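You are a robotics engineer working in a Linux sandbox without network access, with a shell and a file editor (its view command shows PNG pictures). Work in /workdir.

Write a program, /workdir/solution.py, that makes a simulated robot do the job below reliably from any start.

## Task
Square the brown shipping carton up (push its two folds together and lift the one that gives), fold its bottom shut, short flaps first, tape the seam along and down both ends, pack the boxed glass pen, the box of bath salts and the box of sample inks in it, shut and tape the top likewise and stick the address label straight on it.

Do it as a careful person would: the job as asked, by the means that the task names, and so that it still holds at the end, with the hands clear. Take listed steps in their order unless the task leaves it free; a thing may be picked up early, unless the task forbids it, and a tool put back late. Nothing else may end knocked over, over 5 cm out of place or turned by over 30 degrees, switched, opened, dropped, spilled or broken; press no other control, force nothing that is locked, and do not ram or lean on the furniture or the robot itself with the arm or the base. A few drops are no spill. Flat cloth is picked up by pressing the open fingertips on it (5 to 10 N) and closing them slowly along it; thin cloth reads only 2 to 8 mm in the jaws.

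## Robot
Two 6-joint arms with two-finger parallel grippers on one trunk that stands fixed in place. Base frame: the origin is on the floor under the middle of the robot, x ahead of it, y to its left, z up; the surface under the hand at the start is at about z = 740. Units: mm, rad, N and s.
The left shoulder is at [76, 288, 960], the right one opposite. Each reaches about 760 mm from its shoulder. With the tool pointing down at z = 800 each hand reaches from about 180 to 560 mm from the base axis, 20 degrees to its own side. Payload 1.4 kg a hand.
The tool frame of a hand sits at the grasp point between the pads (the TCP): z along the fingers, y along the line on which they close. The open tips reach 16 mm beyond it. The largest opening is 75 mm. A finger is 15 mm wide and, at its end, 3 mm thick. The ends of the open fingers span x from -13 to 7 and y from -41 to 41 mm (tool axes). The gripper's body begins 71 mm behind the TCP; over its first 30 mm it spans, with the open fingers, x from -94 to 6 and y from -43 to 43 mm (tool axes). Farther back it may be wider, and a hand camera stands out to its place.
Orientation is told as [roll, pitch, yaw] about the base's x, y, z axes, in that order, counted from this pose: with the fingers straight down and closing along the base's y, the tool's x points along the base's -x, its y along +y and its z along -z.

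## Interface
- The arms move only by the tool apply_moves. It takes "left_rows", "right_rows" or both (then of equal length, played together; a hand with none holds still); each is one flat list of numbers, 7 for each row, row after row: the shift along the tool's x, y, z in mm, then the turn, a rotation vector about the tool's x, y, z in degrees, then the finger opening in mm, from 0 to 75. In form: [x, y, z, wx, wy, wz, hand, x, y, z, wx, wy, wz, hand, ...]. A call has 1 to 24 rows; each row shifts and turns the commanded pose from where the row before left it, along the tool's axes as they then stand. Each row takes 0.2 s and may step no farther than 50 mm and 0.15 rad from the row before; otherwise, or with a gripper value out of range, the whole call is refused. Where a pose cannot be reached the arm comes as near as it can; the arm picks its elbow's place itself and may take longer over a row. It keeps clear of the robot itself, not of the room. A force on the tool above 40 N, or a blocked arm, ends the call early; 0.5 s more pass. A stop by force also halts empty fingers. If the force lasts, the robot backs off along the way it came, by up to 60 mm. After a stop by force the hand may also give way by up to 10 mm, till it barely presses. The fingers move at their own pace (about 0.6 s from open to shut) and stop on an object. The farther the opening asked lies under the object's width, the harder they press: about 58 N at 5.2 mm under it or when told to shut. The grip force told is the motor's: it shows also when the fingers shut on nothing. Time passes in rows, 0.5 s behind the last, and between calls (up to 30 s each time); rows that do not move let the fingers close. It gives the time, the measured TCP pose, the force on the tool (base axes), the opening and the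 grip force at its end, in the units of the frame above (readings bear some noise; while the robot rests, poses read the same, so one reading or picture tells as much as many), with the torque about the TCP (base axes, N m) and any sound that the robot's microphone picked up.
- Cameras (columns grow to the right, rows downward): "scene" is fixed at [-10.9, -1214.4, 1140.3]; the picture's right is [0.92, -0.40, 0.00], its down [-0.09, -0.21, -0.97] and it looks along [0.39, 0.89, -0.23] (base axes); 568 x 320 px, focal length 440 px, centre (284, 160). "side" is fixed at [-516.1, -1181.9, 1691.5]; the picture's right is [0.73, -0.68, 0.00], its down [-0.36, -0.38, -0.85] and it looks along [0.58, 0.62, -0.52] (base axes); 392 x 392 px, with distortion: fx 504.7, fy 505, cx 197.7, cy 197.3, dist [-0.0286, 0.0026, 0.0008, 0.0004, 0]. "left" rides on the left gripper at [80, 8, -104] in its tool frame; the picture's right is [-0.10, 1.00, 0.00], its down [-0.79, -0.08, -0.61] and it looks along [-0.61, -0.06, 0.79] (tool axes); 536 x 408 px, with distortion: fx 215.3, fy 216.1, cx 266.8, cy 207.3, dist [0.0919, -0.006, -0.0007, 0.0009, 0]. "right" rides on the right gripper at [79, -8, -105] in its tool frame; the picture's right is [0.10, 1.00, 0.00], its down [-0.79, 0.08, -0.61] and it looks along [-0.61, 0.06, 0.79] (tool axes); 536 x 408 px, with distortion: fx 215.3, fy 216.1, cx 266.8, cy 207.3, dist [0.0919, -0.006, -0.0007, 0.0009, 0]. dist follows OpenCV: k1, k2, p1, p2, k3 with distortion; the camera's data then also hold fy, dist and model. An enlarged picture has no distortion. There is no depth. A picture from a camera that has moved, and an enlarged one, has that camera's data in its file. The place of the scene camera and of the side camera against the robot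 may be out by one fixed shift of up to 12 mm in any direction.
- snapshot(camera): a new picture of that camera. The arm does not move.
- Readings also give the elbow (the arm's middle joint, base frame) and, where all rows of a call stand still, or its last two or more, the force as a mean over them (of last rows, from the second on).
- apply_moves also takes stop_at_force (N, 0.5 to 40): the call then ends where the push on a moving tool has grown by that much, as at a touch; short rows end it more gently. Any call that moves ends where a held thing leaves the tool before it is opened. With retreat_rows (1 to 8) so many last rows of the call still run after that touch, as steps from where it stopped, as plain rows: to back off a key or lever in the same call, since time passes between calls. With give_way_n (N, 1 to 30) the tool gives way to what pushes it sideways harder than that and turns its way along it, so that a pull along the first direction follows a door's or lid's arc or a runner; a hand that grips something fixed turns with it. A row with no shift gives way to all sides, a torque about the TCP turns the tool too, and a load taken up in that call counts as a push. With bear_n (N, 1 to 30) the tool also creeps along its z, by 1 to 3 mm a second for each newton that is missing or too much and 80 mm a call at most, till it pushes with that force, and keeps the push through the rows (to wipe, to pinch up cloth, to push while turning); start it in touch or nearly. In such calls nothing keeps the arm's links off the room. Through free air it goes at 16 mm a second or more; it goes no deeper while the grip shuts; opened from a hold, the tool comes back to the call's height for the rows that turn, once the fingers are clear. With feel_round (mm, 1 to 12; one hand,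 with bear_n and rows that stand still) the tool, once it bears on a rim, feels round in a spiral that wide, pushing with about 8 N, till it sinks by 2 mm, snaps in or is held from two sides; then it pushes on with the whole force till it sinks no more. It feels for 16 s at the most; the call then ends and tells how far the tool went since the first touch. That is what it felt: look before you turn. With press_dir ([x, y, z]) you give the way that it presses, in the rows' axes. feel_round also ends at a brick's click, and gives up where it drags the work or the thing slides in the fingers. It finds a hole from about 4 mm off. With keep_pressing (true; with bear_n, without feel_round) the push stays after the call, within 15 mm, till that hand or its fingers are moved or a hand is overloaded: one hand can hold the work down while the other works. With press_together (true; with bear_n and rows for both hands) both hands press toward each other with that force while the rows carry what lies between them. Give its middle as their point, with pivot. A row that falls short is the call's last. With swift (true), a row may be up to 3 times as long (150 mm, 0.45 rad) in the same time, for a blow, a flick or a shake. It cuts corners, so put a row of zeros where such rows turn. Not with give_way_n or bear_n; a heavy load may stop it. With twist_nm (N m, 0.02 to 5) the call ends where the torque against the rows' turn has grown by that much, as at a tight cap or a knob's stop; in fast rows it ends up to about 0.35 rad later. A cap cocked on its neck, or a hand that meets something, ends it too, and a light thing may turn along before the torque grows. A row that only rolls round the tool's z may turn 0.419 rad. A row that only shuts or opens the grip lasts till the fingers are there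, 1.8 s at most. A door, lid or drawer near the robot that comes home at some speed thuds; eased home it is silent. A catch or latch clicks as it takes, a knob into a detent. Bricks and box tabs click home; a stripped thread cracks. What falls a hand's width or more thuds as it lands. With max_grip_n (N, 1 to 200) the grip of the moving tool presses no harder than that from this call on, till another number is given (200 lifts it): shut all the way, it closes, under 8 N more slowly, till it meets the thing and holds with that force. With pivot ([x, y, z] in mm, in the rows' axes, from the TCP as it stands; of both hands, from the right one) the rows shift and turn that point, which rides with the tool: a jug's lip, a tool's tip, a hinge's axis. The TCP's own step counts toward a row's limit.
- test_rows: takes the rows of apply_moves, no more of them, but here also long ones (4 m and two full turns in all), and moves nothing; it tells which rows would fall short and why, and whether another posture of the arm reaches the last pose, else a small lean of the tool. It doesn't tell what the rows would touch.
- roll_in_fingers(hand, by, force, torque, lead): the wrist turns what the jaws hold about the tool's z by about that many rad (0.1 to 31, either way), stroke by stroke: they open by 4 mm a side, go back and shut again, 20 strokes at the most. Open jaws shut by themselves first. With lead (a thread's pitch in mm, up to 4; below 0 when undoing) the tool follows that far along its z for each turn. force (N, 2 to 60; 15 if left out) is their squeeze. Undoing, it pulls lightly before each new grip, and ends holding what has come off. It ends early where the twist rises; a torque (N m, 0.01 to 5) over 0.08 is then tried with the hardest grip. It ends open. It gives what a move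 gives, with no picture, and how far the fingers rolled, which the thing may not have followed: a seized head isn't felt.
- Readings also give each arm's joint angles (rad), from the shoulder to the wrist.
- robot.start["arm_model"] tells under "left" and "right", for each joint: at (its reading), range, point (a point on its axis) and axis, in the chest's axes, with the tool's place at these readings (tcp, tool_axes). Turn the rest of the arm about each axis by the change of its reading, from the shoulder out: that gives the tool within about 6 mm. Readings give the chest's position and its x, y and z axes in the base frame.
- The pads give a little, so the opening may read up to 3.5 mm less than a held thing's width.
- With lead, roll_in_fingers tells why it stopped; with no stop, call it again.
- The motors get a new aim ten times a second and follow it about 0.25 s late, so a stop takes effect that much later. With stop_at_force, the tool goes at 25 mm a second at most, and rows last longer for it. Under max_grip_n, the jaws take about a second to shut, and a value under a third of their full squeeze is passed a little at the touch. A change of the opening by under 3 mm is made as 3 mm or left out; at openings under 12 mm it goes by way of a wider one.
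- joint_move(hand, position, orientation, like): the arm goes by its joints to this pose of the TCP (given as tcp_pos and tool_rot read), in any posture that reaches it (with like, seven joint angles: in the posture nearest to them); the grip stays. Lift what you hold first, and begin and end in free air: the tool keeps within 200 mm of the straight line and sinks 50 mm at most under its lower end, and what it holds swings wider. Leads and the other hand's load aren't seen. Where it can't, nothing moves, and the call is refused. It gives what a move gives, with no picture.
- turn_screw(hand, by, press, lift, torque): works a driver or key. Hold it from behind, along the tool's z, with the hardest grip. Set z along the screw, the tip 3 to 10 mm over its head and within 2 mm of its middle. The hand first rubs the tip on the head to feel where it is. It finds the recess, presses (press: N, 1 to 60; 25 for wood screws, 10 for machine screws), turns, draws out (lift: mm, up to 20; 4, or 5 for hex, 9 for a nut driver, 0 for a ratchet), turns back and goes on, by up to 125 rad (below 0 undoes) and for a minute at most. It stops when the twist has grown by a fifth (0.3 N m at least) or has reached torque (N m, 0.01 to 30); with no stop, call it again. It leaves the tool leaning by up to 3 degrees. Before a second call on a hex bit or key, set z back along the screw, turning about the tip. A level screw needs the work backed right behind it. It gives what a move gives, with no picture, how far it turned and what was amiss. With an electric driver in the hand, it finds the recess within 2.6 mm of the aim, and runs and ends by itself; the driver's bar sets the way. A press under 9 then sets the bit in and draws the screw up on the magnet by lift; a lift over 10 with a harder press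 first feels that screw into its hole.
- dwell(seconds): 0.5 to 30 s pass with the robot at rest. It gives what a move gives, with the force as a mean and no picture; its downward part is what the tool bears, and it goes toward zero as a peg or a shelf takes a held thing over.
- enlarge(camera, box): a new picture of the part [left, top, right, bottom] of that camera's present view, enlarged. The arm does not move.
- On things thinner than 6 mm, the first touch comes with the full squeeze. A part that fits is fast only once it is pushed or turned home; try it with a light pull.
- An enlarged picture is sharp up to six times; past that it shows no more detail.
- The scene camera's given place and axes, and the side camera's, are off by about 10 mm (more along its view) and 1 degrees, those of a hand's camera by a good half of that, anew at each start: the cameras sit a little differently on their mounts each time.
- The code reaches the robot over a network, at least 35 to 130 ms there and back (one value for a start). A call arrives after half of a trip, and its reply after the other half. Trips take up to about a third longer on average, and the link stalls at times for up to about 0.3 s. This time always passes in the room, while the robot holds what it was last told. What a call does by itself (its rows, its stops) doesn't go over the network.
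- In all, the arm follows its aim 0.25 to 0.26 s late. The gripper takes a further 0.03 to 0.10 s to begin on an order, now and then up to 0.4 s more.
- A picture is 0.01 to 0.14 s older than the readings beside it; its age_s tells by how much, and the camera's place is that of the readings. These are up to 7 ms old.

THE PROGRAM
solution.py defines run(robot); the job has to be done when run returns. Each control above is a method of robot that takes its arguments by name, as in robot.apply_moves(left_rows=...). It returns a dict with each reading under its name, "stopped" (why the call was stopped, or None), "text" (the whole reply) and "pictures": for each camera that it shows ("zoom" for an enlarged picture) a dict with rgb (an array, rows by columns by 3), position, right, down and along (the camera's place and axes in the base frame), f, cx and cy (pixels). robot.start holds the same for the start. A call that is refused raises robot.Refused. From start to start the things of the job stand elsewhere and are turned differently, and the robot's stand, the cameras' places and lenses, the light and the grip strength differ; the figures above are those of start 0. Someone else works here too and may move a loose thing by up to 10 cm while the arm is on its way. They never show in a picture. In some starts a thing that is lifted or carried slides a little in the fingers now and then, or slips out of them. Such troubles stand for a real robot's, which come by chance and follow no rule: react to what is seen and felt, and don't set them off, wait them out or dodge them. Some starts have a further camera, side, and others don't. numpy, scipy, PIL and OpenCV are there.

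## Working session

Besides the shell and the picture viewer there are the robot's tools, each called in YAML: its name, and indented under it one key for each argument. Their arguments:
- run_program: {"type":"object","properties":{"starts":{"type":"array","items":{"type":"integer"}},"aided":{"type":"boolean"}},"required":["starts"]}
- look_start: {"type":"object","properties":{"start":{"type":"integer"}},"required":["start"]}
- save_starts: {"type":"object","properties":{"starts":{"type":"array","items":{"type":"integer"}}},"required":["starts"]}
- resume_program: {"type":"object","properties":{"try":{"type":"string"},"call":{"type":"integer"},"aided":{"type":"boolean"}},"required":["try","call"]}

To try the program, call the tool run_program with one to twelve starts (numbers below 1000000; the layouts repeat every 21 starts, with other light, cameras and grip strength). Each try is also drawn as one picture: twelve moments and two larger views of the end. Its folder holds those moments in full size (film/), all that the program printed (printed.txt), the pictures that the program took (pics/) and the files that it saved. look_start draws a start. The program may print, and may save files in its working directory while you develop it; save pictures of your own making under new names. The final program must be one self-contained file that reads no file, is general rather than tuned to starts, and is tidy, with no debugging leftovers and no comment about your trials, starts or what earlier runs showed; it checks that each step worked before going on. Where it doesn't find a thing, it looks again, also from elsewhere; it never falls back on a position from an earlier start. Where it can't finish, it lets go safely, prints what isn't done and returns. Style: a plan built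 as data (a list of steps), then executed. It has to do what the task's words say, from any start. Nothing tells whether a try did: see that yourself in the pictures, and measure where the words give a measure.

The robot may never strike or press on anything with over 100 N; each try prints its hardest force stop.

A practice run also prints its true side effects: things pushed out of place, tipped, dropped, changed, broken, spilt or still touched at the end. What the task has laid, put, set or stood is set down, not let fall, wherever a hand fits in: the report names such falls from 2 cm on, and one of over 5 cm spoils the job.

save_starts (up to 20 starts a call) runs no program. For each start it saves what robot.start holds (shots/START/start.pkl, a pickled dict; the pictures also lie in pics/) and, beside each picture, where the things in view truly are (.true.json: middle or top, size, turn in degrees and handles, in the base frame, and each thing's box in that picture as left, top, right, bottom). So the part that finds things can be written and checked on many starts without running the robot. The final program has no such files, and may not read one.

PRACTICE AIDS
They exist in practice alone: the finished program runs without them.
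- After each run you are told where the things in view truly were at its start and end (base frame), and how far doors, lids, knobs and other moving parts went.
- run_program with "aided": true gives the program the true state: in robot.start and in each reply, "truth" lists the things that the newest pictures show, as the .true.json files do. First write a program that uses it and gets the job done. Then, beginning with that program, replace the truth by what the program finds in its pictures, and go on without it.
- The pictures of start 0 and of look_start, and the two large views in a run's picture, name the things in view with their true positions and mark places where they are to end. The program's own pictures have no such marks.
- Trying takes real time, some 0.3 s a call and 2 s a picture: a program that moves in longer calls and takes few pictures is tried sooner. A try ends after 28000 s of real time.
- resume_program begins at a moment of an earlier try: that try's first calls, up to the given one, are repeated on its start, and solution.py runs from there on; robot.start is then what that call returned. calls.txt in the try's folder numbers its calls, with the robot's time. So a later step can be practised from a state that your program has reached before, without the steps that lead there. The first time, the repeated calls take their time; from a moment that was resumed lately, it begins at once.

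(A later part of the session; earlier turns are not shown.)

```bash
cd /workdir; ls runs/076_start6 runs/076_start6/film; awk '$1>=259 && $1<=297' runs/076_start6/trace.txt | cut -c1-220 | head -50; cat dev/harness.py
```

```text
runs/076_start6:
calls.txt
cases
ck_0049_s3.pkl
ck_0049_s4.pkl
ck_0089_s5.pkl
ck_0113_s6.pkl
ck_0132_s7.pkl
ck_0153_s8.pkl
ck_0174_s9.pkl
ck_0191_s10.pkl
ck_0241_s11.pkl
film
film.png
log.txt
looks
pics
printed.txt
solution.py
trace.txt

runs/076_start6/film:
00_0s.png
01_24s.png
02_48s.png
03_75s.png
04_137s.png
05_164s.png
06_210s.png
07_250s.png
08_320s.png
09_406s.png
10_478s.png
11_593s.png
259 506s +1.8 go_to>gather>travel | r [ 345 -215  988] e[ 0.8 -0.3  1.9] 0.3d L0.0 F[ 2 -3  1] w0 
260 507s +0.5 fold>go_to>settle | l [494 -94 989] e[1.3 0.1 2. ] 0.5d L0.6 F[-2  0  1] w0 | r [ 345 -216  987] e[ 0.8 -1.2 -0. ] 0.2d L0.5 F[ 2 -1  2] w0 
261 508s +0.4 fold>go_to>settle | l [492 -93 988] e[-0.8  0.6  1.2] 0.3d L0.3 F[-1  0  0] w0 | r [ 344 -215  986] e[-0.1  0.1 -0.6] 0.2d L0.5 F[ 2 -2  2] w0 
262 509s +0.4 fold>go_to>settle | l [493 -94 986] e[ 0.6 -0.2 -1. ] 0.2d L0.8 F[-4  1  0] w0 
263 0s +0.6 _note>_look_saved>look | l [493 -94 986] e[ 0.6 -0.2 -1. ] 0.2d L0.8 F[-4  1  0] w0 
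264 0s +0.6 _note>_look_saved>look | r [ 344 -215  986] e[-0.1  0.1 -0.6] 0.2d L0.5 F[ 2 -1  1] w0 
265 510s +0.5 fold>push_flaps>straight | l [ 481 -103  976] e[ -0.4  -0.8 -10.8] 1.1d L0.8 F[13 -4  0] w0 | r [ 354 -206  980] e[-1.2  0.2 -6.5] 0.9d L0.5 F[-2 -1 -1] w0 
266 512s +0.9 fold>push_flaps>straight | l [ 476 -107  978] e[ 0.   0.5 -8.7] 1.0d L0.8 F[ 3  1 -1] w0 | r [ 360 -201  980] e[-1.8  0.2 -5.7] 1.0d L0.5 F[-5 -3 -1] w0 
267 513s +1.1 fold>push_flaps>straight | l [ 476 -107  978] e[ 0.4  0.3 -7.9] 0.7d L0.8 F[13 -2 -1] w0 | r [ 362 -201  984] e[ 0.   0.1 -2.2] 0.5d L0.5 F[-4 -2 -2] w0 
268 514s +1.1 fold>push_flaps>straight | l [ 476 -107  977] e[ 0.4  0.3 -8.9] 0.7d L0.8 F[ 7  1 -2] w0 | r [ 363 -201  986] e[ 1.1  0.  -0.3] 0.2d L0.5 F[-3 -3  1] w0 
269 515s +1.0 fold>push_flaps>straight | l [ 475 -108  978] e[-0.6 -0.4 -7.7] 0.7d L0.8 F[ 4  1 -4] w0 | r [ 363 -201  985] e[ 0.8  0.  -0.6] 0.3d L0.5 F[-3 -2 -1] w0 
270 516s +1.1 fold>push_flaps>straight | l [ 468 -110  982] e[-1.5  1.8 -3.6] 0.6d L0.8 F[-2  6 -3] w0 | r [ 369 -197  989] e[ 1.1 -0.4  3.6] 1.1d L0.5 F[-7 -5  0] w0 
271 517s +1.0 fold>push_flaps>straight | l [ 462 -119  983] e[-2.6 -2.2  0. ] 1.2d L0.8 F[16  1  0] w0 | r [ 375 -190  988] e[1.7 2.2 6.4] 1.7d L0.5 F[-9 -4  0] w0 
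272 518s +1.0 fold>push_flaps>straight | l [ 458 -122  982] e[-1.1 -1.2  1.7] 1.5d L0.8 F[13  1  2] w0 | r [ 380 -186  981] e[0.3 1.1 2.2] 0.9d L0.5 F[-6 -4  2] w0 
273 519s +1.0 fold>push_flaps>straight | l [ 455 -124  983] e[0.9 0.6 7.1] 1.8d L0.8 F[11  2  1] w0 | r [ 383 -183  974] e[-1.1  0.7 -0. ] 1.1d L0.5 F[-7 -1  1] w0 
274 520s +1.0 fold>push_flaps>straight | l [ 454 -125  981] e[ 0.2 -0.3  5.2] 1.5d L0.8 F[9 2 3] w0 | r [ 383 -183  973] e[-1.4  1.  -0.9] 0.7d L0.5 F[-6 -2  2] w0 
275 521s +1.0 fold>push_flaps>straight | l [ 425 -136  943] e[-24.8  -7.3 -29. ] 5.5d L0.8 F[ 8 -3  0] w0 | r [ 392 -184  970] e[ 3.2 -3.9  0.8] 1.0d L0.5 F[-4  0  0] w0 
276 522s +1.1 fold>push_flaps>straight | l [ 418 -139  951] e[-31.4 -10.5 -21.3] 6.4d L0.8 F[ 6 -4  0] w0 | r [ 394 -182  972] e[ 5.4 -2.3  2.7] 1.3d L0.5 F[-4 -1  1] w0 
277 524s +0.9 fold>push_flaps>straight | l [ 432 -133  962] e[-17.7  -4.7  -9.7] 3.9d L0.8 F[ 1 -1 -2] w0 | r [ 394 -181  972] e[ 5.3 -0.8  2.7] 1.2d L0.5 F[-4 -1  1] w0 
278 524s +0.8 fold>push_flaps>straight | l [ 442 -130  968] e[-7.9 -2.  -3.8] 1.7d L0.8 F[-2  1 -2] w0 | r [ 394 -181  972] e[ 5.3 -0.8  3. ] 1.2d L0.5 F[-1 -1  2] w0 
279 526s +0.8 fold>push_flaps>straight | l [ 446 -134  969] e[-0.1 -2.8  2.9] 1.5d L0.8 F[ 7 -4  0] w0 | r [ 397 -178  967] e[ 4.3 -0.8  3.5] 2.0d L0.5 F[ 0 -2  2] w0 
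280 527s +0.8 fold>push_flaps>straight | l [ 444 -137  962] e[ 2.  -2.2  1.9] 1.0d L0.8 F[ 0  1 -3] w0 | r [ 398 -175  959] e[ 2.7 -0.5  1.7] 1.3d L0.5 F[-3 -2  2] w0 
281 528s +0.8 fold>push_flaps>straight | l [ 442 -140  968] e[ 2.7 -3.6 14.6] 2.4d L0.8 F[0 1 1] w0 | r [ 397 -170  952] e[-0.4  2.4  1.8] 1.2d L0.5 F[-4 -2  0] w0 
282 529s +0.8 fold>push_flaps>straight | l [ 441 -138  962] e[ 1.8 -1.2  8.3] 1.1d L0.8 F[ 4 -3  3] w0 | r [ 398 -170  952] e[-0.2  2.1  1.5] 1.0d L0.5 F[-3  0  2] w0 
283 530s +0.7 fold>push_flaps>straight | l [ 441 -137  958] e[ 1.5 -0.9  4.9] 0.8d L0.8 F[-1  2  1] w0 | r [ 397 -170  952] e[-0.6  2.   1.4] 0.9d L0.5 F[-3 -1  2] w0 
284 531s +0.8 fold>push_flaps>straight | l [ 437 -137  943] e[ 0.3  1.4 -3.3] 0.3d L0.8 F[-4  5 -2] w0 | r [ 398 -171  942] e[-2.1 -0.6 -1.4] 0.9d L0.5 F[-1  0  2] w0 
285 532s +0.7 fold>push_flaps>straight | l [ 436 -139  941] e[0.1 0.  1.7] 0.4d L0.8 F[ 4 -2  2] w0 | r [ 399 -170  940] e[-1.6  0.3  4.1] 1.0d L0.5 F[ 1 -1  6] w0 
286 533s +0.8 fold>push_flaps>straight | l [ 436 -142  935] e[ 0.5 -1.8  3.3] 0.8d L0.8 F[1 0 2] w0 | r [ 400 -167  934] e[-0.6  2.7  4.4] 1.5d L0.5 F[1 0 8] w0 
287 534s +0.7 fold>push_flaps>straight | l [ 435 -141  931] e[-0.1 -0.7 -0.3] 0.5d L0.8 F[-3  4 -1] w0 | r [ 401 -167  932] e[0.1 2.8 2.8] 1.5d L0.5 F[1 1 7] w0 
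288 536s +1.8 work>fold_long_flaps>fold 
289 538s +0.8 fold>push_flaps>straight | l [ 435 -141  932] e[-0.1 -0.7  0.2] 0.5d L0.8 F[-3  5  0] w0 | r [ 402 -167  929] e[ 0.8  3.  -0.1] 1.0d L0.5 F[0 0 5] w0 
290 540s +1.8 work>fold_long_flaps>fold 
291 541s +0.8 fold>push_flaps>straight | l [ 435 -141  932] e[-0.1 -0.7  0.2] 0.5d L0.8 F[-3  4 -1] w0 | r [ 402 -169  929] e[ 0.9  1.2 -0.7] 0.7d L0.5 F[0 0 3] w0 
292 544s +1.8 work>fold_long_flaps>fold 
293 545s +0.8 fold>push_flaps>straight | l [ 435 -141  932] e[-0.1 -0.7  0.2] 0.5d L0.8 F[-2  3  1] w0 | r [ 402 -169  929] e[ 0.9  1.2 -0.7] 0.7d L0.5 F[1 0 5] w0 
294 547s +1.7 work>fold_long_flaps>fold 
295 548s +0.8 fold>push_flaps>straight | l [ 435 -141  932] e[-0.4 -0.9  0.3] 0.5d L0.8 F[-1  0  0] w0 | r [ 401 -170  928] e[ 0.3  0.3 -1.4] 0.5d L0.5 F[-1  0  4] w0 
296 551s +1.7 work>fold_long_flaps>fold 
297 552s +0.8 fold>push_flaps>straight | l [ 436 -141  942] e[-0.9 -2.5  0.3] 0.6d L0.8 F[-6  3 -1] w0 | r [ 399 -171  938] e[-1.5 -0.  -0.6] 0.8d L0.5 F[ 4 -1  0] w0 
# ---- development harness (never part of the final program) ----
import pickle, os, sys, time, traceback, io
np.set_printoptions(suppress=True, linewidth=220, precision=1)
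class _P(pickle.Pickler):
    def persistent_id(self, o):
        if isinstance(o, type) and globals().get(o.__name__) is o and o.__module__ == __name__: return ('cls', o.__name__)
        if isinstance(o, Tap): return ('tap', '')
    def reducer_override(self, o):
        c = type(o)
        if globals().get(c.__name__) is c and c.__module__ == __name__ and not isinstance(o, BaseException):
            d = dict(o.__dict__)
            if c is Picture:
                d = {k: v for k, v in d.items() if k not in ('colour','tint','warmth','likes','brightness')}; d['rgb'] = cv2.imencode('.png', d['rgb'].astype(np.uint8))[1]
            return object.__new__, (c,), d
        return NotImplemented
class _U(pickle.Unpickler):
    def persistent_load(self, p): return globals()[p[1]] if p[0] == 'cls' else globals().get('TAP')
def _fix(self, d):
    self.__dict__.update(d); self.rgb = (self.rgb if self.rgb.ndim == 3 else cv2.imdecode(self.rgb, 1)).astype(np.float32); self.likes = {}
Picture.__setstate__ = _fix
def dump(o, f):
    with open(f, 'wb') as h: _P(h).dump(o)
def load(f):
    with open(f, 'rb') as h: return _U(h).load()
SHORT = lambda n: n.replace('brown shipping carton', 'c').replace(' flap', '').replace('box of ', '').replace('boxed glass ', '').replace(' ', '_')
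class Tap:
    def __init__(s, robot):
        s.time = 0; s.robot = robot; s.start = robot.start; s.Refused = robot.Refused; s.n = 0; s.truth = {}; s.log = []; s.see(robot.start); s.verbose = True; s.heard_ = []; s.heard = []
    def see(s, r):
        for t in r.get('truth') or []: s.truth[SHORT(t['name'])] = dict(t, n=s.n)
    def __getattr__(s, name):
        def f(**kw):
            r = getattr(s.robot, name)(**kw); s.n += 1; s.see(r)
            extra = [l for l in r['text'].split('\n') if l and not l.startswith(('time', 'left_', 'right_', 'chest', 'left joints', 'right joints', 'taken', 'stops so far', 'stopped in')) and 'of its own' not in l]
            s.heard = getattr(s,'heard_',[]); s.heard_ = s.heard = s.heard + [e for e in extra if 'heard' in e]
            s.time = r.get('time', getattr(s, 'time', 0))
            if (extra and not globals().get('DRY')) or r['stopped']: log('  >>', r['stopped'] or '', [e[:200] for e in extra])
            return r
        return f
def log(*a):
    with open('log.txt', 'a') as h: print(TAP.n, f'{TAP.time:.0f}s', *a, file=h)
def hinges():
    t = TAP.truth; g = lambda k: ('%4.0f' % t[k]['now'] + ('' if t[k]['n'] == TAP.n else '?')) if k in t else '   -'
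    c = t.get('c', {})
    return 'walls' + g('c_right_wall') + g('c_back_wall') + g('c_left_wall') + ' bot(l,r,f,b)' + ''.join(g(f'c_{k}_bottom') for k in ('left', 'right', 'front', 'back')) + ' top' + ''.join(g(f'c_{k}_top') for k in ('left', 'right', 'front', 'back')) + f" c{c.get('centre')} yaw {c.get('yaw')} tilt {c.get('tilt')}" + ('' if c.get('n') == TAP.n else '?')
def show(*arms, tag=''):
    for a in arms:
        print(TAP.n, tag, a.name[0], 'tip', apply(a.tool, TIP), 'err', apply(a.tool, TIP) - apply(a.target, TIP), 'dq', np.degrees(a.q - a.goal), 'F', a.force, 'w', a.width)
def scene(name, cam='scene', at=None, span=500):
    p = Picture(TAP.start['pictures'][cam]) if cam in TAP.start.get('pictures', {}) else TAP.cams[cam]
    if at is None: d = TAP.snapshot(camera=cam)['pictures'][cam]
    else:
        c = apply(inv(p.read), at); u, v = p.project(c)[0]; hh = min(p.focal[0] * span / 2 / c[2], p.height / 2); hw = min(hh * p.width / p.height, p.width / 2)
        u = np.clip(u, hw, p.width - hw); v = np.clip(v, hh, p.height - hh)
        d = TAP.enlarge(camera=cam, box=[int(u - hw), int(v - hh), int(u + hw), int(v + hh)])['pictures']['zoom']
    cv2.imwrite(f'v{TAP.n:04d}_{name}.png', d['rgb'][..., ::-1])
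def checkpoint(job, name):
    dump(dict(job=job, n=TAP.n, truth=TAP.truth, cams=TAP.cams), f'ck_{TAP.n:04d}_{name}.pkl'); log('CHECKPOINT', name)
def begin(robot, resume=None):
    global TAP
    TAP = Tap(robot)
    if resume:
        import glob
        d = load(sorted(glob.glob('/workdir/runs/' + resume))[-1]); TAP.n = d['n']; TAP.truth = d['truth']; TAP.cams = d['cams']; TAP.see(robot.start)
        d['job'].rig.heard=''; d['job'].rig.squeeze=0.0
        return d['job']
    TAP.cams = {c: Picture(p) for c, p in robot.start['pictures'].items()}
def draw(im, pic, segs, col, scale=1):
    for a, b in segs:
        P = np.linspace(a, b, 10); P = P[P[:, 2] > 10]
        if len(P) > 1: cv2.polylines(im, [(((pic.project(P) + .5) * scale - .5) * 16).round().astype(np.int32)], False, col, 1, cv2.LINE_AA, 4)
def sheet(tiles, cols, out='/tmp/m.png'):
    h = max(t.shape[0] for t in tiles); w = max(t.shape[1] for t in tiles)
    M = np.zeros((h * ((len(tiles) + cols - 1) // cols), w * cols, 3), np.uint8)
    for k, t in enumerate(tiles): M[k // cols * h:k // cols * h + t.shape[0], k % cols * w:k % cols * w + t.shape[1]] = t
    cv2.imwrite(out, M[..., ::-1])
def truth_carton(t=None, G=np.eye(4)):
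    t = t or TAP.truth; parts = {k: v for k, v in t.items() if k.startswith('c_') and 'now' in v}
    newest = max(v.get('n', 0) for v in parts.values()); fresh = {k: v for k, v in parts.items() if v.get('n', 0) == newest}
    ws = [(v.get('n', 0), v['now'] if 'back' not in k else 180 - v['now']) for k, v in parts.items() if k.endswith('wall')]
    c = Carton(np.eye(4), max(ws)[1] if ws else 2.0)
    for (w, e) in c.flaps:
        k = f"c_{w}_{'top' if e > 0 else 'bottom'}"
        if k in parts: c.flaps[w, e] = parts[k]['now']
    P = c.panels(); A, B = [], []
    for k, v in fresh.items():
        _, w, kind = k.split('_')
        if kind == 'wall': A.append(P[w].frame[:3, 3]); B.append(v['centre'])
        else:
            e = 1 if kind == 'top' else -1
            A += [P[w, e].frame[:3, 3], c.flap(w, e)[:3, 3]]; B += [v['centre'], v['pivot']]
    A, B = np.array(A), np.array(B, float); r = Rotation.align_vectors(B - B.mean(0), A - A.mean(0))[0].as_matrix()
    c.frame = pose(B.mean(0) - r @ A.mean(0), r); c.misfit = np.abs(apply(c.frame, A) - B).max(); c.frame = G @ c.frame
    return c
def describe(c):
    f = c.frame
    return f"at {f[:3,3]} x {f[:3,0].round(2).tolist()} z {f[:3,2].round(2).tolist()} corner {c.corner:.1f} bot(f,r,b,l) {np.array([c.flaps[w,-1] for w in WALLS])} top {np.array([c.flaps[w,1] for w in WALLS])}"
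WHY=[False]; _plan=Rig.plan
def _plan_why(self,arm,layers,costs=0.0,links=None,touched=None,others=None,room=5.0,**scene):
    w=_plan(self,arm,layers,costs,links,touched,others,room,**scene)
    if w is None and WHY[0]:
        layers=np.asarray(layers); cs=np.broadcast_to(costs,layers.shape[:2]); out=[]
        for k,l in enumerate(layers):
            qs,sl=arm.chain.inverse(l); ok=(sl>0)&np.isfinite(cs[k])
            if not ok.any(): out.append(f'{k}:reach({np.degrees(sl[np.isfinite(cs[k])].max()):.0f})'); continue
            kw=dict(other=None if others is None else others[k],touched=touched[k] if touched else (),**scene); f=self.clearance(arm,qs[ok],**kw)
            if f.max()<room:
                q=qs[ok][f.argmax()]; names=[n for n in list(self.obstacles)+['table','arm'] if self.clearance(arm,q,**{**kw,'ignore':(*kw.get('ignore',()),n)})[0]>f.max()+1e-6]
                if self.clearance(arm,q,**{**kw,'touched':()})[0]>f.max()+1e-6: names.append('touched')
                out.append(f'{k}:{f.max():.0f}{names or "body"}')
        (print if WHY[0]=='print' else log)('  no plan',arm.name,len(layers),'layers:',' '.join(out) or 'no chain')
    return w
Rig.plan=_plan_why

_call0=Rig.call; TRACE=[]
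def _call_traced(self,name,**k):
    t0=time.time(); r=_call0(self,name,**k)
    if 'TAP' in globals() and not globals().get('DRY'):
        fr=[f.name for f in traceback.extract_stack()[:-1] if f.filename.endswith('solution.py') and f.name not in('play','run','call')]
        with open('trace.txt','a') as h:
            print(TAP.n,f"{r.get('time',0):.0f}s +{time.time()-t0:.1f}",'>'.join(fr[-3:]),*[f"| {a.name[0]} {apply(a.tool,TIP).round().astype(int)} e{apply(a.tool,TIP)-apply(a.target,TIP)} {gap(a.tool,a.target)[1]:.1f}d L{np.degrees(np.abs(a.lead).max()):.1f} F{a.force.round().astype(int)} w{a.width:.0f}" for a in self.arms if a.name+'_rows' in k or k.get('camera')==a.name],r['stopped'] or '',file=h)
    return r
Rig.call=_call_traced
_look0=Rig.look; LOOKS=[]
def _look_saved(self,arm,*a,**k):
    p=_look0(self,arm,*a,**k)
    if 'TAP' in globals() and not globals().get('DRY'):
        fr=[f.name for f in traceback.extract_stack()[:-1] if f.filename.endswith('solution.py') and f.name not in('run','watch','<listcomp>')]
        p.n=TAP.n; p.tag='>'.join(fr[-3:]); p.truth={k:v for k,v in TAP.truth.items() if v['n']==TAP.n}; os.makedirs('looks',exist_ok=True); a,p.arm=p.arm,p.arm.name; dump(p,f'looks/{TAP.n:04d}.pkl'); p.arm=a; LOOKS.append(TAP.n)
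    return p
Rig.look=_look_saved
```

```bash
cd /workdir; cat tools/lib.py; ls runs/076_start6/looks | tail -12; cat src/rig.py
```

```text
import pickle,sys,glob,json,os
for _f in open('/workdir/src/ORDER').read().split(): exec(compile(open('/workdir/src/'+_f).read(),_f,'exec'))
exec(open('/workdir/dev/harness.py').read())
class FakeRobot:
    class Refused(Exception): pass
    def __init__(s,n): s.start=pickle.load(open(f'/workdir/shots/{n}/start.pkl','rb'))
def truth_of(n):
    return {SHORT(t['name']):t for f in glob.glob(f'/workdir/shots/{n}/pics/*.true.json') for t in json.load(open(f))['things']}
def carton_of(t):
    if 'c' in t: return flat(*t['c']['centre'][:2],t['c']['yaw'])
    w=t.get('c_back_wall') or t['c_right_wall']; yaw=heading(-np.array(w['axis']))-90
    T=flat(*w['pivot'][:2],yaw); return T@pose([-265 if 'c_back_wall' in t else -115,0,0])
_J=Job; exec(open('/workdir/exp/common.py').read()); Job=_J
0198.pkl
0199.pkl
0239.pkl
0241.pkl
0248.pkl
0249.pkl
0254.pkl
0256.pkl
0263.pkl
0264.pkl
0303.pkl
0305.pkl
# ----------------------------------------------------------------------------------------------------------------------
# Moving and looking
# ----------------------------------------------------------------------------------------------------------------------

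TRUNK = [Box(pose(), [-200, -420, 740], [164, 420, 885]), Box(pose(), [-120, -55, 800], [0, 55, 1800])]
PARKED = {"left": np.array([0.12, -0.3, 1.95, 1.15, 1.57, 0]), "right": np.array([-0.4, -0.2, 1.9, 1.2, 1.57, 0])}
JOINT_WEIGHTS = np.array([1.0, 1, 0.8, 0.5, 0.4, 0.25])
Way = namedtuple("Way", "poses qs picks cost")


def joint_line(a, b, step=0.04):
    return np.linspace(a, b, 2 + int(np.abs(b - a).max() / step))[1:]


def between(ours, theirs):
    """For rows of two sets of balls, how near they come to each other."""
    (a, a_radii), (b, b_radii) = ours, theirs
    squares = (a ** 2).sum(-1)[:, :, None] + (b ** 2).sum(-1)[:, None] - 2 * a @ b.transpose(0, 2, 1)
    return (np.sqrt(np.maximum(squares, 0)) - a_radii[:, None] - b_radii).min(axis=(1, 2))


class Rig:
    """Both arms, their cameras and the things that they must keep clear of."""

    def __init__(self, robot):
        self.robot = robot
        self.left, self.right = self.arms = [Arm(name, robot.start) for name in HANDS]
        self.obstacles, self.heard = {}, ""
        self.squeeze = 0.0                                        # mm by which plans may cut into their safety margins
        self.random = np.random.default_rng(0)

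    def other(self, arm):
        return self.right if arm is self.left else self.left

    def besides(self, *names):
        """The boxes of all obstacles but these."""
        return [box for name, boxes in self.obstacles.items() if name not in names for box in boxes]

    @contextmanager
    def without(self, *names, **instead):
        """For planning, lets these obstacles be gone for a while, and others be there instead."""
        obstacles, self.obstacles = self.obstacles, {name: boxes for name, boxes in self.obstacles.items() if name not in names} | instead
        try:
            yield
        finally:
            self.obstacles = obstacles

    def call(self, name, **arguments):
        try:
            reply = getattr(self.robot, name)(**arguments)
        except self.robot.Refused as refusal:
            raise Trouble(f"the robot refused {name}: {refusal}") from refusal
        self.heard += " ".join(re.findall(r"heard:.*", reply["text"]))
        if "left_tcp_pos" in reply:
            for arm in self.arms:
                arm.read(reply)
        return reply

    def look(self, arm, at=None, span=None):
        """A picture of the hand's camera, or one enlarged to so many mm around a point."""
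        if at is None:
            picture = Picture(self.call("snapshot", camera=arm.name)["pictures"][arm.name])
        else:
            seen = apply(inv(arm.tool @ arm.camera), at)
            (u, v), half = arm.lens.project(seen)[0], np.clip(arm.lens.focal[0] * span / 2 / seen[2], 34, 200)
            u, v = np.clip(u, 1.3 * half, arm.lens.width - 1.3 * half), np.clip(v, half, arm.lens.height - half)
            box = [int(k) for k in (u - 1.3 * half, v - half, u + 1.3 * half, v + half)]
            picture = Picture(self.call("enlarge", camera=arm.name, box=box)["pictures"]["zoom"])
        return self.placed(arm, picture)

    def watch(self, arm, points, distances, elevations=(35, 80), bearings=(-180, 180)):
        """A picture of these points, from a free posture that shows them well.

        Distances, elevations and bearings are the ranges in which the camera may be, from the points' middle."""
        middle, other = np.mean(points, axis=0), self.other(arm)
        far, up, about, roll, above = self.random.uniform(*np.transpose([distances, elevations, bearings, (-180, 180), (5, 28)]), (3000, 5)).T
        eyes = middle + far[:, None] * (spun(Z, np.radians(about)) @ spun(Y, -np.radians(up)))[..., 0]
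        tools = arm.aimed(eyes, middle, roll, above)
        qs, slack = arm.chain.inverse(tools)
        qs, cameras = qs[slack > 0.05], tools[slack > 0.05] @ arm.camera
        seen = (points - cameras[:, None, :3, 3]) @ cameras[:, :3, :3]
        lens = arm.lens
        lens.hidden = arm.own_mask(lens)
        shown = lens.clear(lens.project(seen.reshape(-1, 3))).reshape(seen.shape[:2]) & (seen[..., 2] > 15)
        centres, radii = other.balls(other.goal)
        balls = (centres - cameras[:, None, :3, 3]) @ cameras[:, :3, :3]
        shown &= ((balls ** 2).sum(axis=2)[:, None] - np.maximum(unit(seen) @ balls.swapaxes(1, 2), 0) ** 2 > radii ** 2).all(axis=2)
        costs = np.linalg.norm((qs - arm.goal) * JOINT_WEIGHTS, axis=1) - 10 * shown.mean(axis=1) + far[slack > 0.05] / 300
        qs = qs[np.argsort(costs)[:150]]
        for q in qs[self.clearance(arm, qs) > 25][:3] if len(qs) else ():
            try:
                self.travel(arm, q)
                return self.look(arm)
            except Trouble:
                continue
        return self.look(arm)

    def placed(self, arm, picture):
        picture.arm, picture.bent, picture.tool = arm, arm.bent, arm.tool
        picture.frame, other = picture.tool @ arm.camera, self.other(arm)
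        ours, theirs = (np.column_stack([centres[0], radii]) for centres, radii in (arm.balls(arm.q), other.balls(other.q)))
        picture.cover(arm.own_mask(picture), np.vstack([ours[:9], theirs]))
        grey = picture.find_grey()
        picture.grey = arm.grey = arm.grey if grey is None else grey
        return picture

    def play(self, paths, pushes=None, **options):
        """Moves arms through rows of joint angles, together. Tells whether they went all the way."""
        count, pushes = max(len(path) for path in paths.values()), pushes or {}
        rows, states = {arm: [] for arm in paths}, {arm: [] for arm in paths}
        for k in range(count):
            aims = {}
            for arm, path in paths.items():
                q = path[min(k, len(path) - 1)]
                arm.way = np.where(np.abs(q - arm.goal) > 1e-3, np.sign(q - arm.goal), arm.way)
                if arm in pushes:
                    arm.push = pushes[arm][min(k, len(pushes[arm]) - 1)]
                arm.goal, aims[arm] = q, arm.aim(q)
            parts = 1 + int(max(max(np.divide(gap(arm.sent, aims[arm]), (49, 8.4))) for arm in paths))
            for arm in paths:
                start = arm.sent
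                for part in range(parts):
                    aim = blend(start, aims[arm], (part + 1) / parts)
                    step, arm.sent = inv(arm.sent) @ aim, aim
                    rows[arm].append([*step[:3, 3], *np.degrees(logm(step[:3, :3])), arm.grip])
                    states[arm].append((arm.sent, arm.goal, arm.push))
        for done in range(0, len(next(iter(rows.values()))), 24):
            batch = {arm.name + "_rows": np.ravel(rows[arm][done:done + 24]).tolist() for arm in paths}
            reply = self.call("apply_moves", **batch, **options)
            short = dict(re.findall(r"(left|right) hand out of reach\D*(\d+)", reply["text"]))
            if reply["stopped"] or short:
                for arm in paths:
                    if reply["stopped"] or arm.name in short:
                        arm.resume()
                    else:
                        arm.sent, arm.goal, arm.push = states[arm][done + min(map(int, short.values())) - 1]
            if any(arm.has_lost_load() for arm in paths):
                raise Trouble("a hand has lost what it held")
            if reply["stopped"] or short:
                return False
        return True

    def settle(self, *arms, within=2.0, at=TIP, rounds=3):
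        """Corrects the aims until the tools have come to where they are wanted. Tells whether nothing is in their way."""
        def miss(arm):
            return max(np.linalg.norm(apply(arm.tool, at) - apply(arm.target, at)), gap(arm.tool, arm.target)[1] / 0.7)

        for _ in range(rounds):
            before = {arm: (miss(arm), arm.lead) for arm in arms if miss(arm) > within}
            if not before:
                break
            for arm in before:
                error = arm.goal - arm.q
                error[np.abs(error) < 1e-3] = 0
                arm.lead = np.clip(arm.lead + 0.9 * error, -0.35, 0.35)
                arm.way = np.where(error != 0, np.sign(error), arm.way)
            self.play({arm: [arm.goal] for arm in before})
            if any(miss(arm) > max(5, 0.7 * was) for arm, (was, _) in before.items()):
                for arm, (_, lead) in before.items():
                    arm.lead = lead
                return False
        return True

    def fingers(self, openings, **options):
        """Opens or shuts fingers, and waits till they are at rest."""
        for arm, opening in openings.items():
            arm.grip = float(opening)
        for _ in range(3):
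            before = {arm: arm.width for arm in openings}
            self.play({arm: [arm.goal] * 3 for arm in openings}, **options)
            if all(min(abs(arm.width - arm.grip), 4 * abs(arm.width - before[arm])) < 3 for arm in openings):
                break

    def straight(self, goals, thrusts=None, step=25.0, degrees=6.0, rows=1, at=TIP, **options):
        """Moves tools together along straight lines, each to a pose or through a list of poses.

        Thrusts are the forces with which the point "at" of a tool shall push when it gets to these poses."""
        point = {arm: pose(at[arm] if isinstance(at, dict) else at) for arm in goals}
        keys = {arm: np.array([arm.target, *np.reshape(poses, (-1, 4, 4))]) @ point[arm] for arm, poses in goals.items()}
        count = len(next(iter(keys.values()))) - 1
        marks = [k + (part + 1) / parts for k in range(count)
                 for parts in [max(rows, *(len(line(poses[k:k + 2], step, degrees)) for poses in keys.values()))]
                 for part in range(parts)]
        paths, pushes = {}, {}
        for arm, poses in keys.items():
            legs = [int(np.ceil(mark)) - 1 for mark in marks]
            paths[arm] = arm.follow([blend(poses[k], poses[k + 1], mark - k) for k, mark in zip(legs, marks)] @ inv(point[arm]))
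            if paths[arm] is None:
                raise Trouble(f"the {arm.name} arm cannot follow its way")
            forces = np.vstack([arm.thrust, np.broadcast_to((thrusts or {}).get(arm, np.zeros(3)), (count, 3))])
            pushes[arm] = [arm.bend_for(q, forces[k] + (mark - k) * (forces[k + 1] - forces[k]), point[arm][:3, 3])
                           for q, k, mark in zip(paths[arm], legs, marks)]
            arm.thrust = forces[-1]
        if not self.play(paths, pushes, **options):
            raise Trouble("a move has been stopped short")

    def clearance(self, arm, qs, ignore=(), grip=None, other=None, touched=(), thrust=None):
        """For rows of joint angles, how near the arm and its load come to anything.

        The other arm counts where it stands, or at the given angles; ignore names obstacles, "table" or "arm".
        The touched boxes count as well, but not for the fingertips, which push with the given thrust."""
        centres, radii = arm.balls(qs, grip)
        room = np.full(len(centres), 200.0)
        if "table" not in ignore:
            room = np.minimum(room, (centres[..., 2] - radii - TABLE).min(axis=1))
        for box in TRUNK:
            room = np.minimum(room, (box.distance(centres[:, 4:]) - radii[4:]).min(axis=1))
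        if room.min() < 30:
            hand, sizes = arm.commanded_balls(qs, grip)
            room = np.minimum(room, (TRUNK[0].distance(hand[:, len(arm.link_of):]) - sizes[len(arm.link_of):]).min(axis=1) - 3)
        shoulder = np.linalg.norm(centres[:, 15:, None] - centres[:, None, :4], axis=-1) - radii[15:, None] - radii[:4]
        room = np.minimum(room, shoulder.min(axis=(1, 2)) - 10)
        for box in self.besides(*ignore):
            room = np.minimum(room, (box.distance(centres) - radii).min(axis=1))
        for box in touched:
            apart = box.distance(centres[:, :-8]) - radii[:-8]
            room = np.minimum(room, (apart + np.where(radii[:-8] < 8.5, 8, 0)).min(axis=1))
        if "arm" not in ignore:
            partner = self.other(arm)
            room = np.minimum(room, between((centres, radii), partner.balls(partner.goal if other is None else other)) - 8)
            theirs = partner.commanded_balls(partner.goal + partner.push if other is None else other)
            for aims in [qs] if thrust is None else [qs, qs + arm.bend_for(qs, thrust)]:
                room = np.minimum(room, between(arm.commanded_balls(aims, grip), theirs))
        return room

    def plan(self, arm, layers, costs=0.0, links=None, touched=None, others=None, room=5.0, **scene):
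        """Finds the best row of poses, one out of each layer, or None.

        Links tell which choice may follow which (True: only the same one); else any that differs little may. For each
        layer, touched gives boxes that only the fingertips may come near, and others the other arm's angles."""
        layers = np.asarray(layers)
        qs, slack = (a.reshape(layers.shape[:2] + a.shape[1:]) for a in arm.chain.inverse(layers))
        price = np.where(slack > 0, costs + 60 * np.maximum(0.3 - slack, 0) ** 2, np.inf)
        alive, totals, parents = [], None, []
        for k in range(len(layers)):
            here = np.flatnonzero(np.isfinite(price[k]))
            if k and len(here):
                allowed = here[:, None] == alive[-1] if links is True else np.ones((len(here), len(totals)), bool)
                to, of = np.nonzero(allowed if np.ndim(links) < 2 else links[np.ix_(here, alive[-1])])
                steps, ways = np.abs(qs[k, here[to]] - qs[k - 1, alive[-1][of]]), np.full(allowed.shape, np.inf)
                ways[to, of] = np.where(steps.max(axis=1) < 0.9, totals[of] + 6 * (steps ** 2).sum(axis=1), np.inf)
                here, ways = (a[np.isfinite(ways).any(axis=1)] for a in (here, ways))
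            if not len(here):
                return None
            free = self.clearance(arm, qs[k, here], other=None if others is None else others[k],
                                  touched=touched[k] if touched else (), **scene)
            good = free >= room - self.squeeze
            if not good.any():
                return None
            totals = price[k, here[good]] + 0.01 * np.maximum(25 - free[good], 0) ** 2
            if k:
                totals += ways[good].min(axis=1)
                parents.append(ways[good].argmin(axis=1))
            alive.append(here[good])
        picks = [np.argmin(totals)]
        for parent in parents[::-1]:
            picks.insert(0, parent[picks[0]])
        picks = [options[pick] for options, pick in zip(alive, picks)]
        rows = np.arange(len(layers))
        return Way(layers[rows, picks], qs[rows, picks], picks, totals.min())

    def choose(self, arm, ways, costs=0.0, **options):
        """The best of several rows of poses, or None."""
        return self.plan(arm, np.swapaxes(ways, 0, 1), np.divide(costs, len(ways[0])), True, **options)

    def plan_both(self, wishes):
        """Ways for both arms that keep clear of each other, or None. The wishes are the arguments of plan."""
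        best = None
        for leader, follower in (self.arms, self.arms[::-1]):
            one = self.plan(leader, **{**wishes[leader], "ignore": (*wishes[leader].get("ignore", ()), "arm")})
            if one is None:
                return None
            with leader.supposing(grip=wishes[leader]["grip"]):
                two = self.plan(follower, **wishes[follower], others=one.qs)
            if two is not None and (best is None or one.cost + two.cost < sum(way.cost for way in best.values())):
                best = {leader: one, follower: two}
        return best

    def route(self, arm, goal, ignore=(), margin=22.0):
        """A way through free air from where the arm stands to these joint angles, or None."""
        start = arm.goal
        ends = np.array([start, goal])
        near_ends = np.minimum(self.clearance(arm, ends, ignore) - 2, margin)
        weight = JOINT_WEIGHTS

        def free(a, b):
            qs = joint_line(a, b)
            away = np.abs((qs[:, None] - ends) * weight).sum(axis=2)
            return (self.clearance(arm, qs, ignore) >= np.minimum(margin, (near_ends + 40 * away).min(axis=1))).all()

        def grow(tree, towards, reach):
            nodes, parents = tree
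            k = np.argmin((((np.array(nodes) - towards) * weight) ** 2).sum(axis=1))
            distance = np.linalg.norm((towards - nodes[k]) * weight)
            new = nodes[k] + (towards - nodes[k]) * min(1, reach / max(distance, 1e-9))
            if not free(nodes[k], new):
                return None
            nodes.append(new)
            parents.append(k)
            return new

        def branch(tree):
            k, nodes = len(tree[0]) - 1, []
            while k >= 0:
                nodes.append(tree[0][k])
                k = tree[1][k]
            return nodes

        way = [start, goal] if free(start, goal) else None
        trees = [([start], [-1]), ([goal], [-1])]
        for n in range(1500):
            if way:
                break
            towards = start + (goal - start) * self.random.random() + self.random.normal(0, 0.25 + n / 1200, 6) / np.sqrt(weight)
            new = grow(trees[n % 2], np.clip(towards, arm.chain.low, arm.chain.high), self.random.uniform(0.08, 0.5))
            if new is not None and grow(trees[1 - n % 2], new, 9) is not None:
                way = branch(trees[0])[::-1] + branch(trees[1])[1:]
        if not way:
            return None
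        if len(way) > 2:
            way = [start] + [q for a, b in zip(way, way[1:]) for q in joint_line(a, b, 0.2)]
            for _ in range(40):
                i, j = np.sort(self.random.integers(0, len(way), 2))
                if j > i + 1 and free(way[i], way[j]):
                    way = way[:i + 1] + list(joint_line(way[i], way[j], 0.2)) + way[j + 1:]
        return np.array([q for a, b in zip(way, way[1:]) for q in joint_line(a, b, 0.02)])

    def travel(self, arm, goal, ignore=(), pace=1.0):
        """Takes the arm through free air to a pose or to joint angles."""
        if np.ndim(goal) == 2:
            (goal,), (slack,) = arm.chain.inverse(goal)
            if slack < -0.03:
                raise Trouble(f"a pose is out of the {arm.name} arm's reach")
        for _ in range(3):
            way = self.route(arm, goal, ignore)
            if way is None:
                break
            tools = arm.chain.motions(np.vstack([arm.goal, way]))[:, 5] @ arm.chain.tool
            lengths = [max(np.divide(gap(a, b), (38, 6.8))) for a, b in zip(tools, tools[1:])]
            lengths = np.maximum(lengths, np.abs(np.diff(np.vstack([arm.goal, way]), axis=0)).max(axis=1) / 0.16) / pace
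            marks = np.r_[0, np.cumsum(lengths)]
            stops = np.linspace(0, marks[-1], 2 + int(marks[-1]))[1:]
            rows = np.column_stack([np.interp(stops, marks, column) for column in np.vstack([arm.goal, way]).T])
            arm.relax()
            if self.play({arm: rows}):
                return
            self.withdraw(arm)
        raise Trouble(f"the {arm.name} arm finds no free way")

    def park(self, arm):
        """Takes an arm out of the way."""
        if np.abs(arm.goal - PARKED[arm.name]).max() > 0.1:
            self.travel(arm, PARKED[arm.name])

    def gather(self, goals):
        """Takes the arms to their joint angles, first the one that the other leaves more room for."""
        def room(arm):
            return between(arm.balls(joint_line(arm.goal, goals[arm])), self.other(arm).balls(self.other(arm).goal)).min()
        order = sorted(goals, key=room, reverse=True)
        if len(order) > 1 and room(order[0]) < 35:
            self.park(order[1])
        for arm in order:
            self.travel(arm, goals[arm])

    def withdraw(self, arm):
        """Ends all pushing, and backs the hand off from what it may touch."""
        arm.goal = arm.q
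        arm.relax()
        self.play({arm: [arm.goal] * 2})
        if self.clearance(arm, arm.goal)[0] < 20:
            back = -arm.target[:3, 2]
            ways = [line([arm.target, shifted(arm.target, 45 * unit(way))], 15) for way in (back, back + Z, Z, back + 0.3 * Z + arm.side * Y)]
            ways = [qs for qs in map(arm.follow, ways) if qs is not None]
            if ways:
                self.play({arm: max(ways, key=lambda qs: self.clearance(arm, qs).sum())})
```

```bash
cd /workdir; cat src/arm.py
```

```text
# ----------------------------------------------------------------------------------------------------------------------
# The arms
# ----------------------------------------------------------------------------------------------------------------------

HANDS = ("left", "right")
JOINTS = [0, 1, 3, 4, 5, 6]
STIFFNESS = np.array([80.0, 80, 80, 10, 10, 10])                  # N m per rad
FRICTION = np.radians([0.18, 0.65, 0.4, 0.25, 0.45, 0.35])        # how far a moving joint trails its aim
PLAY = np.radians([0.11, 0.045, 0.05, 0.04, 0.03, 0.07])          # how far a link trails its motor
SAG = np.radians([0, 0.045, 0, 0.3, 0.3, 0.3])                    # rad per N m
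LINK_MASSES = np.array([1.4, 1.0, 0.45, 0.4, 0.9])
DRIFT = np.array([[4.3, 0, -0.75], [0, -2.0, 0], [0, 0.45, 0]])   # mm by which the tool shifts per degree of the wrist's offsets
ERROR_SPREAD = np.r_[0.5, 0.5, 0.5, 3, 3, 3, 3, 3, 4, 0.3, 0.3, 0.7, 0.7, 0.7, 0.3, 0.3, 0.3]   # joints, base, camera mount
FINGER = np.array([[-37.7, 0, -30], [-25.4, 0, -10], [-12.3, 0, 8], [-4, 0, 16], [6.2, 0.9, 16], [6.6, 2.7, 8],
                   [6, 6.7, -12], [6.6, 11, -24], [6.6, 16.1, -36], [5.9, 22, -48]])
FINGER_BASES = (np.array([[6.1, 22.6, -56], [6, 24.2, -70], [-25, 24.4, -70]]),
                np.array([[7.9, 22.8, -56], [6.4, 24, -62], [-25, 24, -62]]))
FINGER_BALLS = np.array([[3, 1.5, 12, 4], [-3, 1.5, 12, 4], [1, 2.5, 3, 5], [-10, 2.5, 3, 5], [0, 4, -10, 6],
                         [-18, 4, -10, 6], [-2, 7, -26, 8], [-26, 6, -26, 8], [-6, 11, -42, 12], [-36, 10, -44, 12],
                         [-6, 12, -60, 12], [-32, 12, -60, 12], [-58, 12, -60, 12], [-82, 12, -62, 12]])
PALM_BALLS = np.array([[x, y, -86, 18] for x in (-78, -44, -10) for y in (-27, 0, 27)]
                      + [[-44, 0, -120, 36], [5, 0, -123, 9], [28, 0, -119, 9], [52, 0, -115, 9], [84, 0, -110, 22]])
TIP = np.array([1.0, 0, 16])
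TIP_CORNERS = np.vstack([FINGER[2:6], FINGER[4:6] * [1, -1, 1]]) - TIP


def read_pose(reply, name):
    return pose(reply[name + "_tcp_pos"], Rotation.from_euler("xyz", reply[name + "_tool_rot"]).as_matrix() @ DOWN)


class Arm:
    """One arm. Its angles are those of its links; the motors read them with the errors found by calibration."""

    def __init__(self, name, start):
        self.name, self.side = name, 1 if name == "left" else -1
        model, chest = start["arm_model"][name], pose(start["chest position"], np.array(start["chest axes"]).T)
        tool = np.array(model["tool_axes"])
        low, high = np.array(model["range"])[JOINTS].T
        self.motors = Chain(np.array(model["at"])[JOINTS], apply(chest, np.array(model["point"])[JOINTS]),
                            np.array([chest[:3, :3] @ unit(model["axis"][j]) for j in JOINTS]),
                            chest @ pose(model["tcp"], axes(tool[2], tool[0])), low, high)
        self.mount = pose([79.2, 7.7 * self.side, -104.5], axes([-0.61, -0.06 * self.side, 0.79], [-0.1 * self.side, 1, 0]))
        self.lens, self.grey = Picture(start["pictures"][name]), np.array([128.0, 126, 116])
        self.grip, self.mounted = 75.0, False
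        self.unload()
        self.way = np.zeros(6)
        self.errors = np.zeros(len(ERROR_SPREAD))
        self.read(start)
        self.calibrate(self.errors)
        self.resume()

    def read(self, reply):
        self.reading = read_pose(reply, self.name)
        self.angles = np.array(reply[self.name + "_joint angles"])[JOINTS]
        self.force = np.array(reply[self.name + "_contact_force"])
        self.width = reply[self.name + "_grip_width"]

    def unload(self):
        """The hand holds nothing. A load has balls that fill it, a weight and a middle, in the tool's frame."""
        self.held, self.weight, self.middle = np.zeros((0, 4)), 0.0, np.zeros(3)

    def has_lost_load(self):
        return self.weight > 0 and self.width < 10

    @contextmanager
    def supposing(self, **state):
        """For planning, lets the arm be in another state for a while."""
        before = {name: getattr(self, name) for name in state}
        vars(self).update(state)
        try:
            yield
        finally:
            vars(self).update(before)

    def resume(self):
        """Takes the place where the arm stands as its aim."""
        self.sent, self.goal, self.way = self.reading, self.q, np.zeros(6)
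        self.relax()

    def relax(self):
        """Drops the pushes and the corrections that its aim holds."""
        self.lead, self.push, self.thrust = np.zeros(6), np.zeros(6), np.zeros(3)

    def base(self, errors):
        foot = pose(self.motors.points[0])
        return foot @ twist(np.r_[errors[6:11], 0]) @ inv(foot)

    def calibrate(self, errors):
        if hasattr(self, "goal"):
            self.goal = self.links(self.goal - self.offset(self.goal, self.errors), errors)
        self.errors, m, base = errors, self.motors, self.base(errors)
        offset, margin = np.radians(errors[:6]), np.array([0.1, 0.1, 0.08, 0.05, 0.05, 0.06])
        self.chain = Chain(m.q0, apply(base, m.points), m.spins @ base[:3, :3].T, base @ m.tool,
                           np.maximum(m.low + np.maximum(offset, 0) + margin, [-9, -9, 0.5, -9, -9, -9]), m.high + np.minimum(offset, 0) - margin)
        self.camera = self.mount @ twist(errors[11:])
        p = self.chain.points
        crook = p[2] + 60 * unit(unit(p[2] - p[1]) + np.cross(unit(p[3] - p[2]), self.chain.spins[2]))
        links = [(1, p[1] + s * (p[2] - p[1]), 42) for s in (0, 0.25, 0.5, 0.75, 1)]
        links += [(2, crook + s * (p[3] - crook), 38) for s in np.linspace(0, 1, 6)]
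        wrist = p[5] + self.chain.spins[5] * np.dot(p[4] - p[5], self.chain.spins[5])
        links += [(3, p[3], 42), (3, (p[3] + p[4]) / 2, 38), (3, wrist + 58 * unit(p[4] - wrist), 40), (4, wrist, 42)]
        self.link_of = np.array([j for j, _, _ in links])
        self.link_balls = np.array([[*centre, radius] for _, centre, radius in links])

    def drift(self, errors):
        return errors[3:6] @ DRIFT * [1, self.side, 1]

    def offset(self, q, errors):
        """How far links at these angles stand from what their motors read."""
        jacobian = self.motors.jacobians(q)[1][0] * np.c_[[1, 1, 1, 1300, 1300, 1300]]
        return np.radians(errors[:6]) + np.linalg.solve(jacobian @ jacobian.T + 2500 * np.eye(6), np.r_[self.drift(errors), 0, 0, 0]) @ jacobian

    def links(self, bent, errors):
        q = bent + self.offset(bent, errors)
        for _ in range(2):
            q = 0.25 * q + 0.75 * (bent + self.offset(q, errors))
        return q

    def sag(self, q):
        """How far gravity bends each joint beyond its motor."""
        m = self.motors
        links = m.motions(q)[0]
        p = (links[:, :3, :3] @ m.points[..., None])[..., 0] + links[:, :3, 3]
        spins = (links[:, :3, :3] @ m.spins[..., None])[..., 0]
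        middles = np.vstack([(p[1:4] + p[2:5]) / 2, p[5], apply(links[5] @ m.tool, [[-30, 0, -90], self.middle])])
        masses = np.triu(np.ones((6, 6)), -1) * np.r_[LINK_MASSES, self.weight / 9.81]
        moment = masses @ middles - masses.sum(axis=1, keepdims=True) * p
        return SAG * 9.81e-3 * (moment[:, 0] * spins[:, 1] - moment[:, 1] * spins[:, 0])

    @property
    def bent(self):
        """The links' angles, but for the calibrated offsets."""
        return self.angles + self.sag(self.angles) - PLAY * self.way

    @property
    def q(self):
        return self.links(self.bent, self.errors)

    @property
    def tool(self):
        return self.chain.forward(self.q)

    @property
    def target(self):
        return self.chain.forward(self.goal)

    def aim(self, q):
        """The pose to command so that the links come to these angles."""
        motor = q - self.offset(q, self.errors)
        motor = motor - self.sag(motor) + (FRICTION + PLAY) * self.way + self.lead + self.push
        motor = motor + self.bend_for(q, self.weight * Z, self.middle)
        return self.motors.forward(np.clip(motor, self.motors.low + 0.01, self.motors.high - 0.01))

    def bend_for(self, q, force, at=TIP):
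        """How far the joints' aims must lie ahead for a point of the tool to push with this force."""
        tools, jacobians = self.chain.jacobians(q)
        forces = np.broadcast_to(force, (len(tools), 3))
        wrenches = np.hstack([forces, np.cross(tools[:, :3, :3] @ at, forces)])
        return (wrenches[:, None] @ jacobians).reshape(np.shape(q)) * 1e-3 / STIFFNESS

    def lag(self, at=TIP):
        """How far a point of the tool is from where it is wanted, and the force that would make up for it."""
        error = apply(self.target, at) - apply(self.tool, at)
        bends = self.bend_for(np.tile(self.goal, (3, 1)), np.eye(3), at)
        return error, np.linalg.solve(1e3 * bends * STIFFNESS @ bends.T, error)

    def hand_balls(self, grip=None):
        """The balls that fill the hand, those of the fingertips last."""
        finger = FINGER_BALLS[::-1] + [0, (self.grip if grip is None else grip) / 2, 0, 0]
        return np.vstack([PALM_BALLS, np.stack([finger, finger * [1, -1, 1, 1]], axis=1).reshape(-1, 4)])

    def balls(self, qs, grip=None):
        """Centres and radii of the balls that fill the arm, the hand and what it holds, for rows of angles."""
        links = self.chain.motions(qs)
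        hand = moved(self.chain.tool, np.vstack([self.held, self.hand_balls(grip)]))
        frames = links[:, self.link_of]
        arm = (frames[..., :3, :3] @ self.link_balls[:, :3, None])[..., 0] + frames[..., :3, 3]
        tool = hand[:, :3] @ links[:, 5, :3, :3].transpose(0, 2, 1) + links[:, 5, None, :3, 3]
        return np.concatenate([arm, tool], axis=1), np.r_[self.link_balls[:, 3], hand[:, 3]]

    def commanded_balls(self, qs, grip=None):
        """The balls as the robot's own guard against collisions takes them: by the motors' aims, wider, without the load."""
        if self.weight:
            qs = qs + self.bend_for(qs, self.weight * Z, self.middle)
        centres, radii = self.balls(qs - np.radians(self.errors[:6]), grip)
        links = len(self.link_balls)
        own = np.r_[:links, links + len(self.held):len(radii)]
        return centres[:, own] - self.errors[6:9] - self.drift(self.errors), radii[own] + np.where(own < links, 11, 2)

    def finger_outline(self, opening):
        """The outline of both fingers as the hand's camera sees it, in the tool's frame, dark on its right."""
        outlines = []
        for base, side in zip(FINGER_BASES, (self.side, -self.side)):
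            points = (np.vstack([FINGER, base]) + [0, opening / 2, 0]) * [1, side, 1]
            outlines.append(points if side > 0 else points[::-1])
        return outlines

    def find_mount(self, picture):
        """Finds where the camera sits on the hand from the outline of the open fingers."""
        outline = apply(inv(self.mount), np.vstack([chain_of(o) for o in self.finger_outline(self.width)]))
        darkness, picture.hidden[:] = -picture.rgb.mean(axis=2) / 70, False
        index, part = along(outline, 6)
        way = outline[index, 1] - outline[index, 0]
        points = outline[index, 0] + part[:, None] * way
        normal = (picture.project(points + 0.01 * way) - picture.project(points))[:, ::-1] * [-1, 1]
        normal *= 3 / np.linalg.norm(normal, axis=1, keepdims=True)
        shifts = np.mgrid[-14:14.1:1, -14:14.1:1, -21:21.1:1.5].reshape(3, -1).T
        pixels = picture.project((points - shifts[:, None]).reshape(-1, 3)).reshape(len(shifts), -1, 2)
        soft = cv2.GaussianBlur(darkness, (0, 0), 1)
        contrast = np.clip(sample(soft, pixels + normal) - sample(soft, pixels - normal), -0.5, 0.5).mean(axis=1)
        x = np.r_[shifts[contrast.argmax()], 0, 0, 0]
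        for search, scale in ((4, 0.8), (3, 0.5), (2, 0.3)):
            edges = Edges(picture, darkness, apply(inv(twist(x)), outline), search, 0.05, spacing=3)
            x, _ = solve(lambda x: edges.residuals(apply(inv(twist(x)), outline)), x, [6, 6, 8, 0.35, 0.35, 0.35], scale=scale)
        if edges.support(apply(inv(twist(x)), outline)).sum() > 0.65 * edges.expected.sum():
            self.mount, self.mounted = self.mount @ twist(x), True
            self.calibrate(self.errors)
        return self.mounted

    def own_mask(self, picture):
        """The pixels of the hand's camera that show the hand itself."""
        mask = np.zeros((picture.height, picture.width), np.uint8)
        corners = np.array([[x, y, z] for x in (8, -94) for y in (-46, 46) for z in (-60, -104)])
        for points in self.finger_outline(self.width) + [corners]:
            pixels = picture.project(apply(inv(self.camera), points))
            cv2.fillConvexPoly(mask, cv2.convexHull(pixels.round().astype(np.int32)), 1)
        return cv2.dilate(mask, np.ones((9, 9), np.uint8)) > 0

    def aimed(self, eyes, at, rolls, above):
        """The tool's poses that put its camera at these eyes, with a point so many degrees above the picture's middle."""
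        sights = unit(at - eyes)
        rights = unit(np.cross(unit((at - self.chain.points[0]) * [1, 1, 0]) + 0.6 * Z, sights))
        turns = np.stack([rights, np.cross(sights, rights), sights], axis=-1) @ spun(Z, np.radians(rolls)) @ spun(X, -np.radians(above))
        return poses_of(eyes, turns) @ inv(self.camera)

    def follow(self, poses):
        """Joint angles along a row of poses, or None where the arm cannot follow it."""
        qs, slack = self.chain.inverse(poses)
        return qs if slack.min() > -0.03 and np.abs(np.diff(np.vstack([self.goal, qs]), axis=0)).max() < 0.7 else None
```

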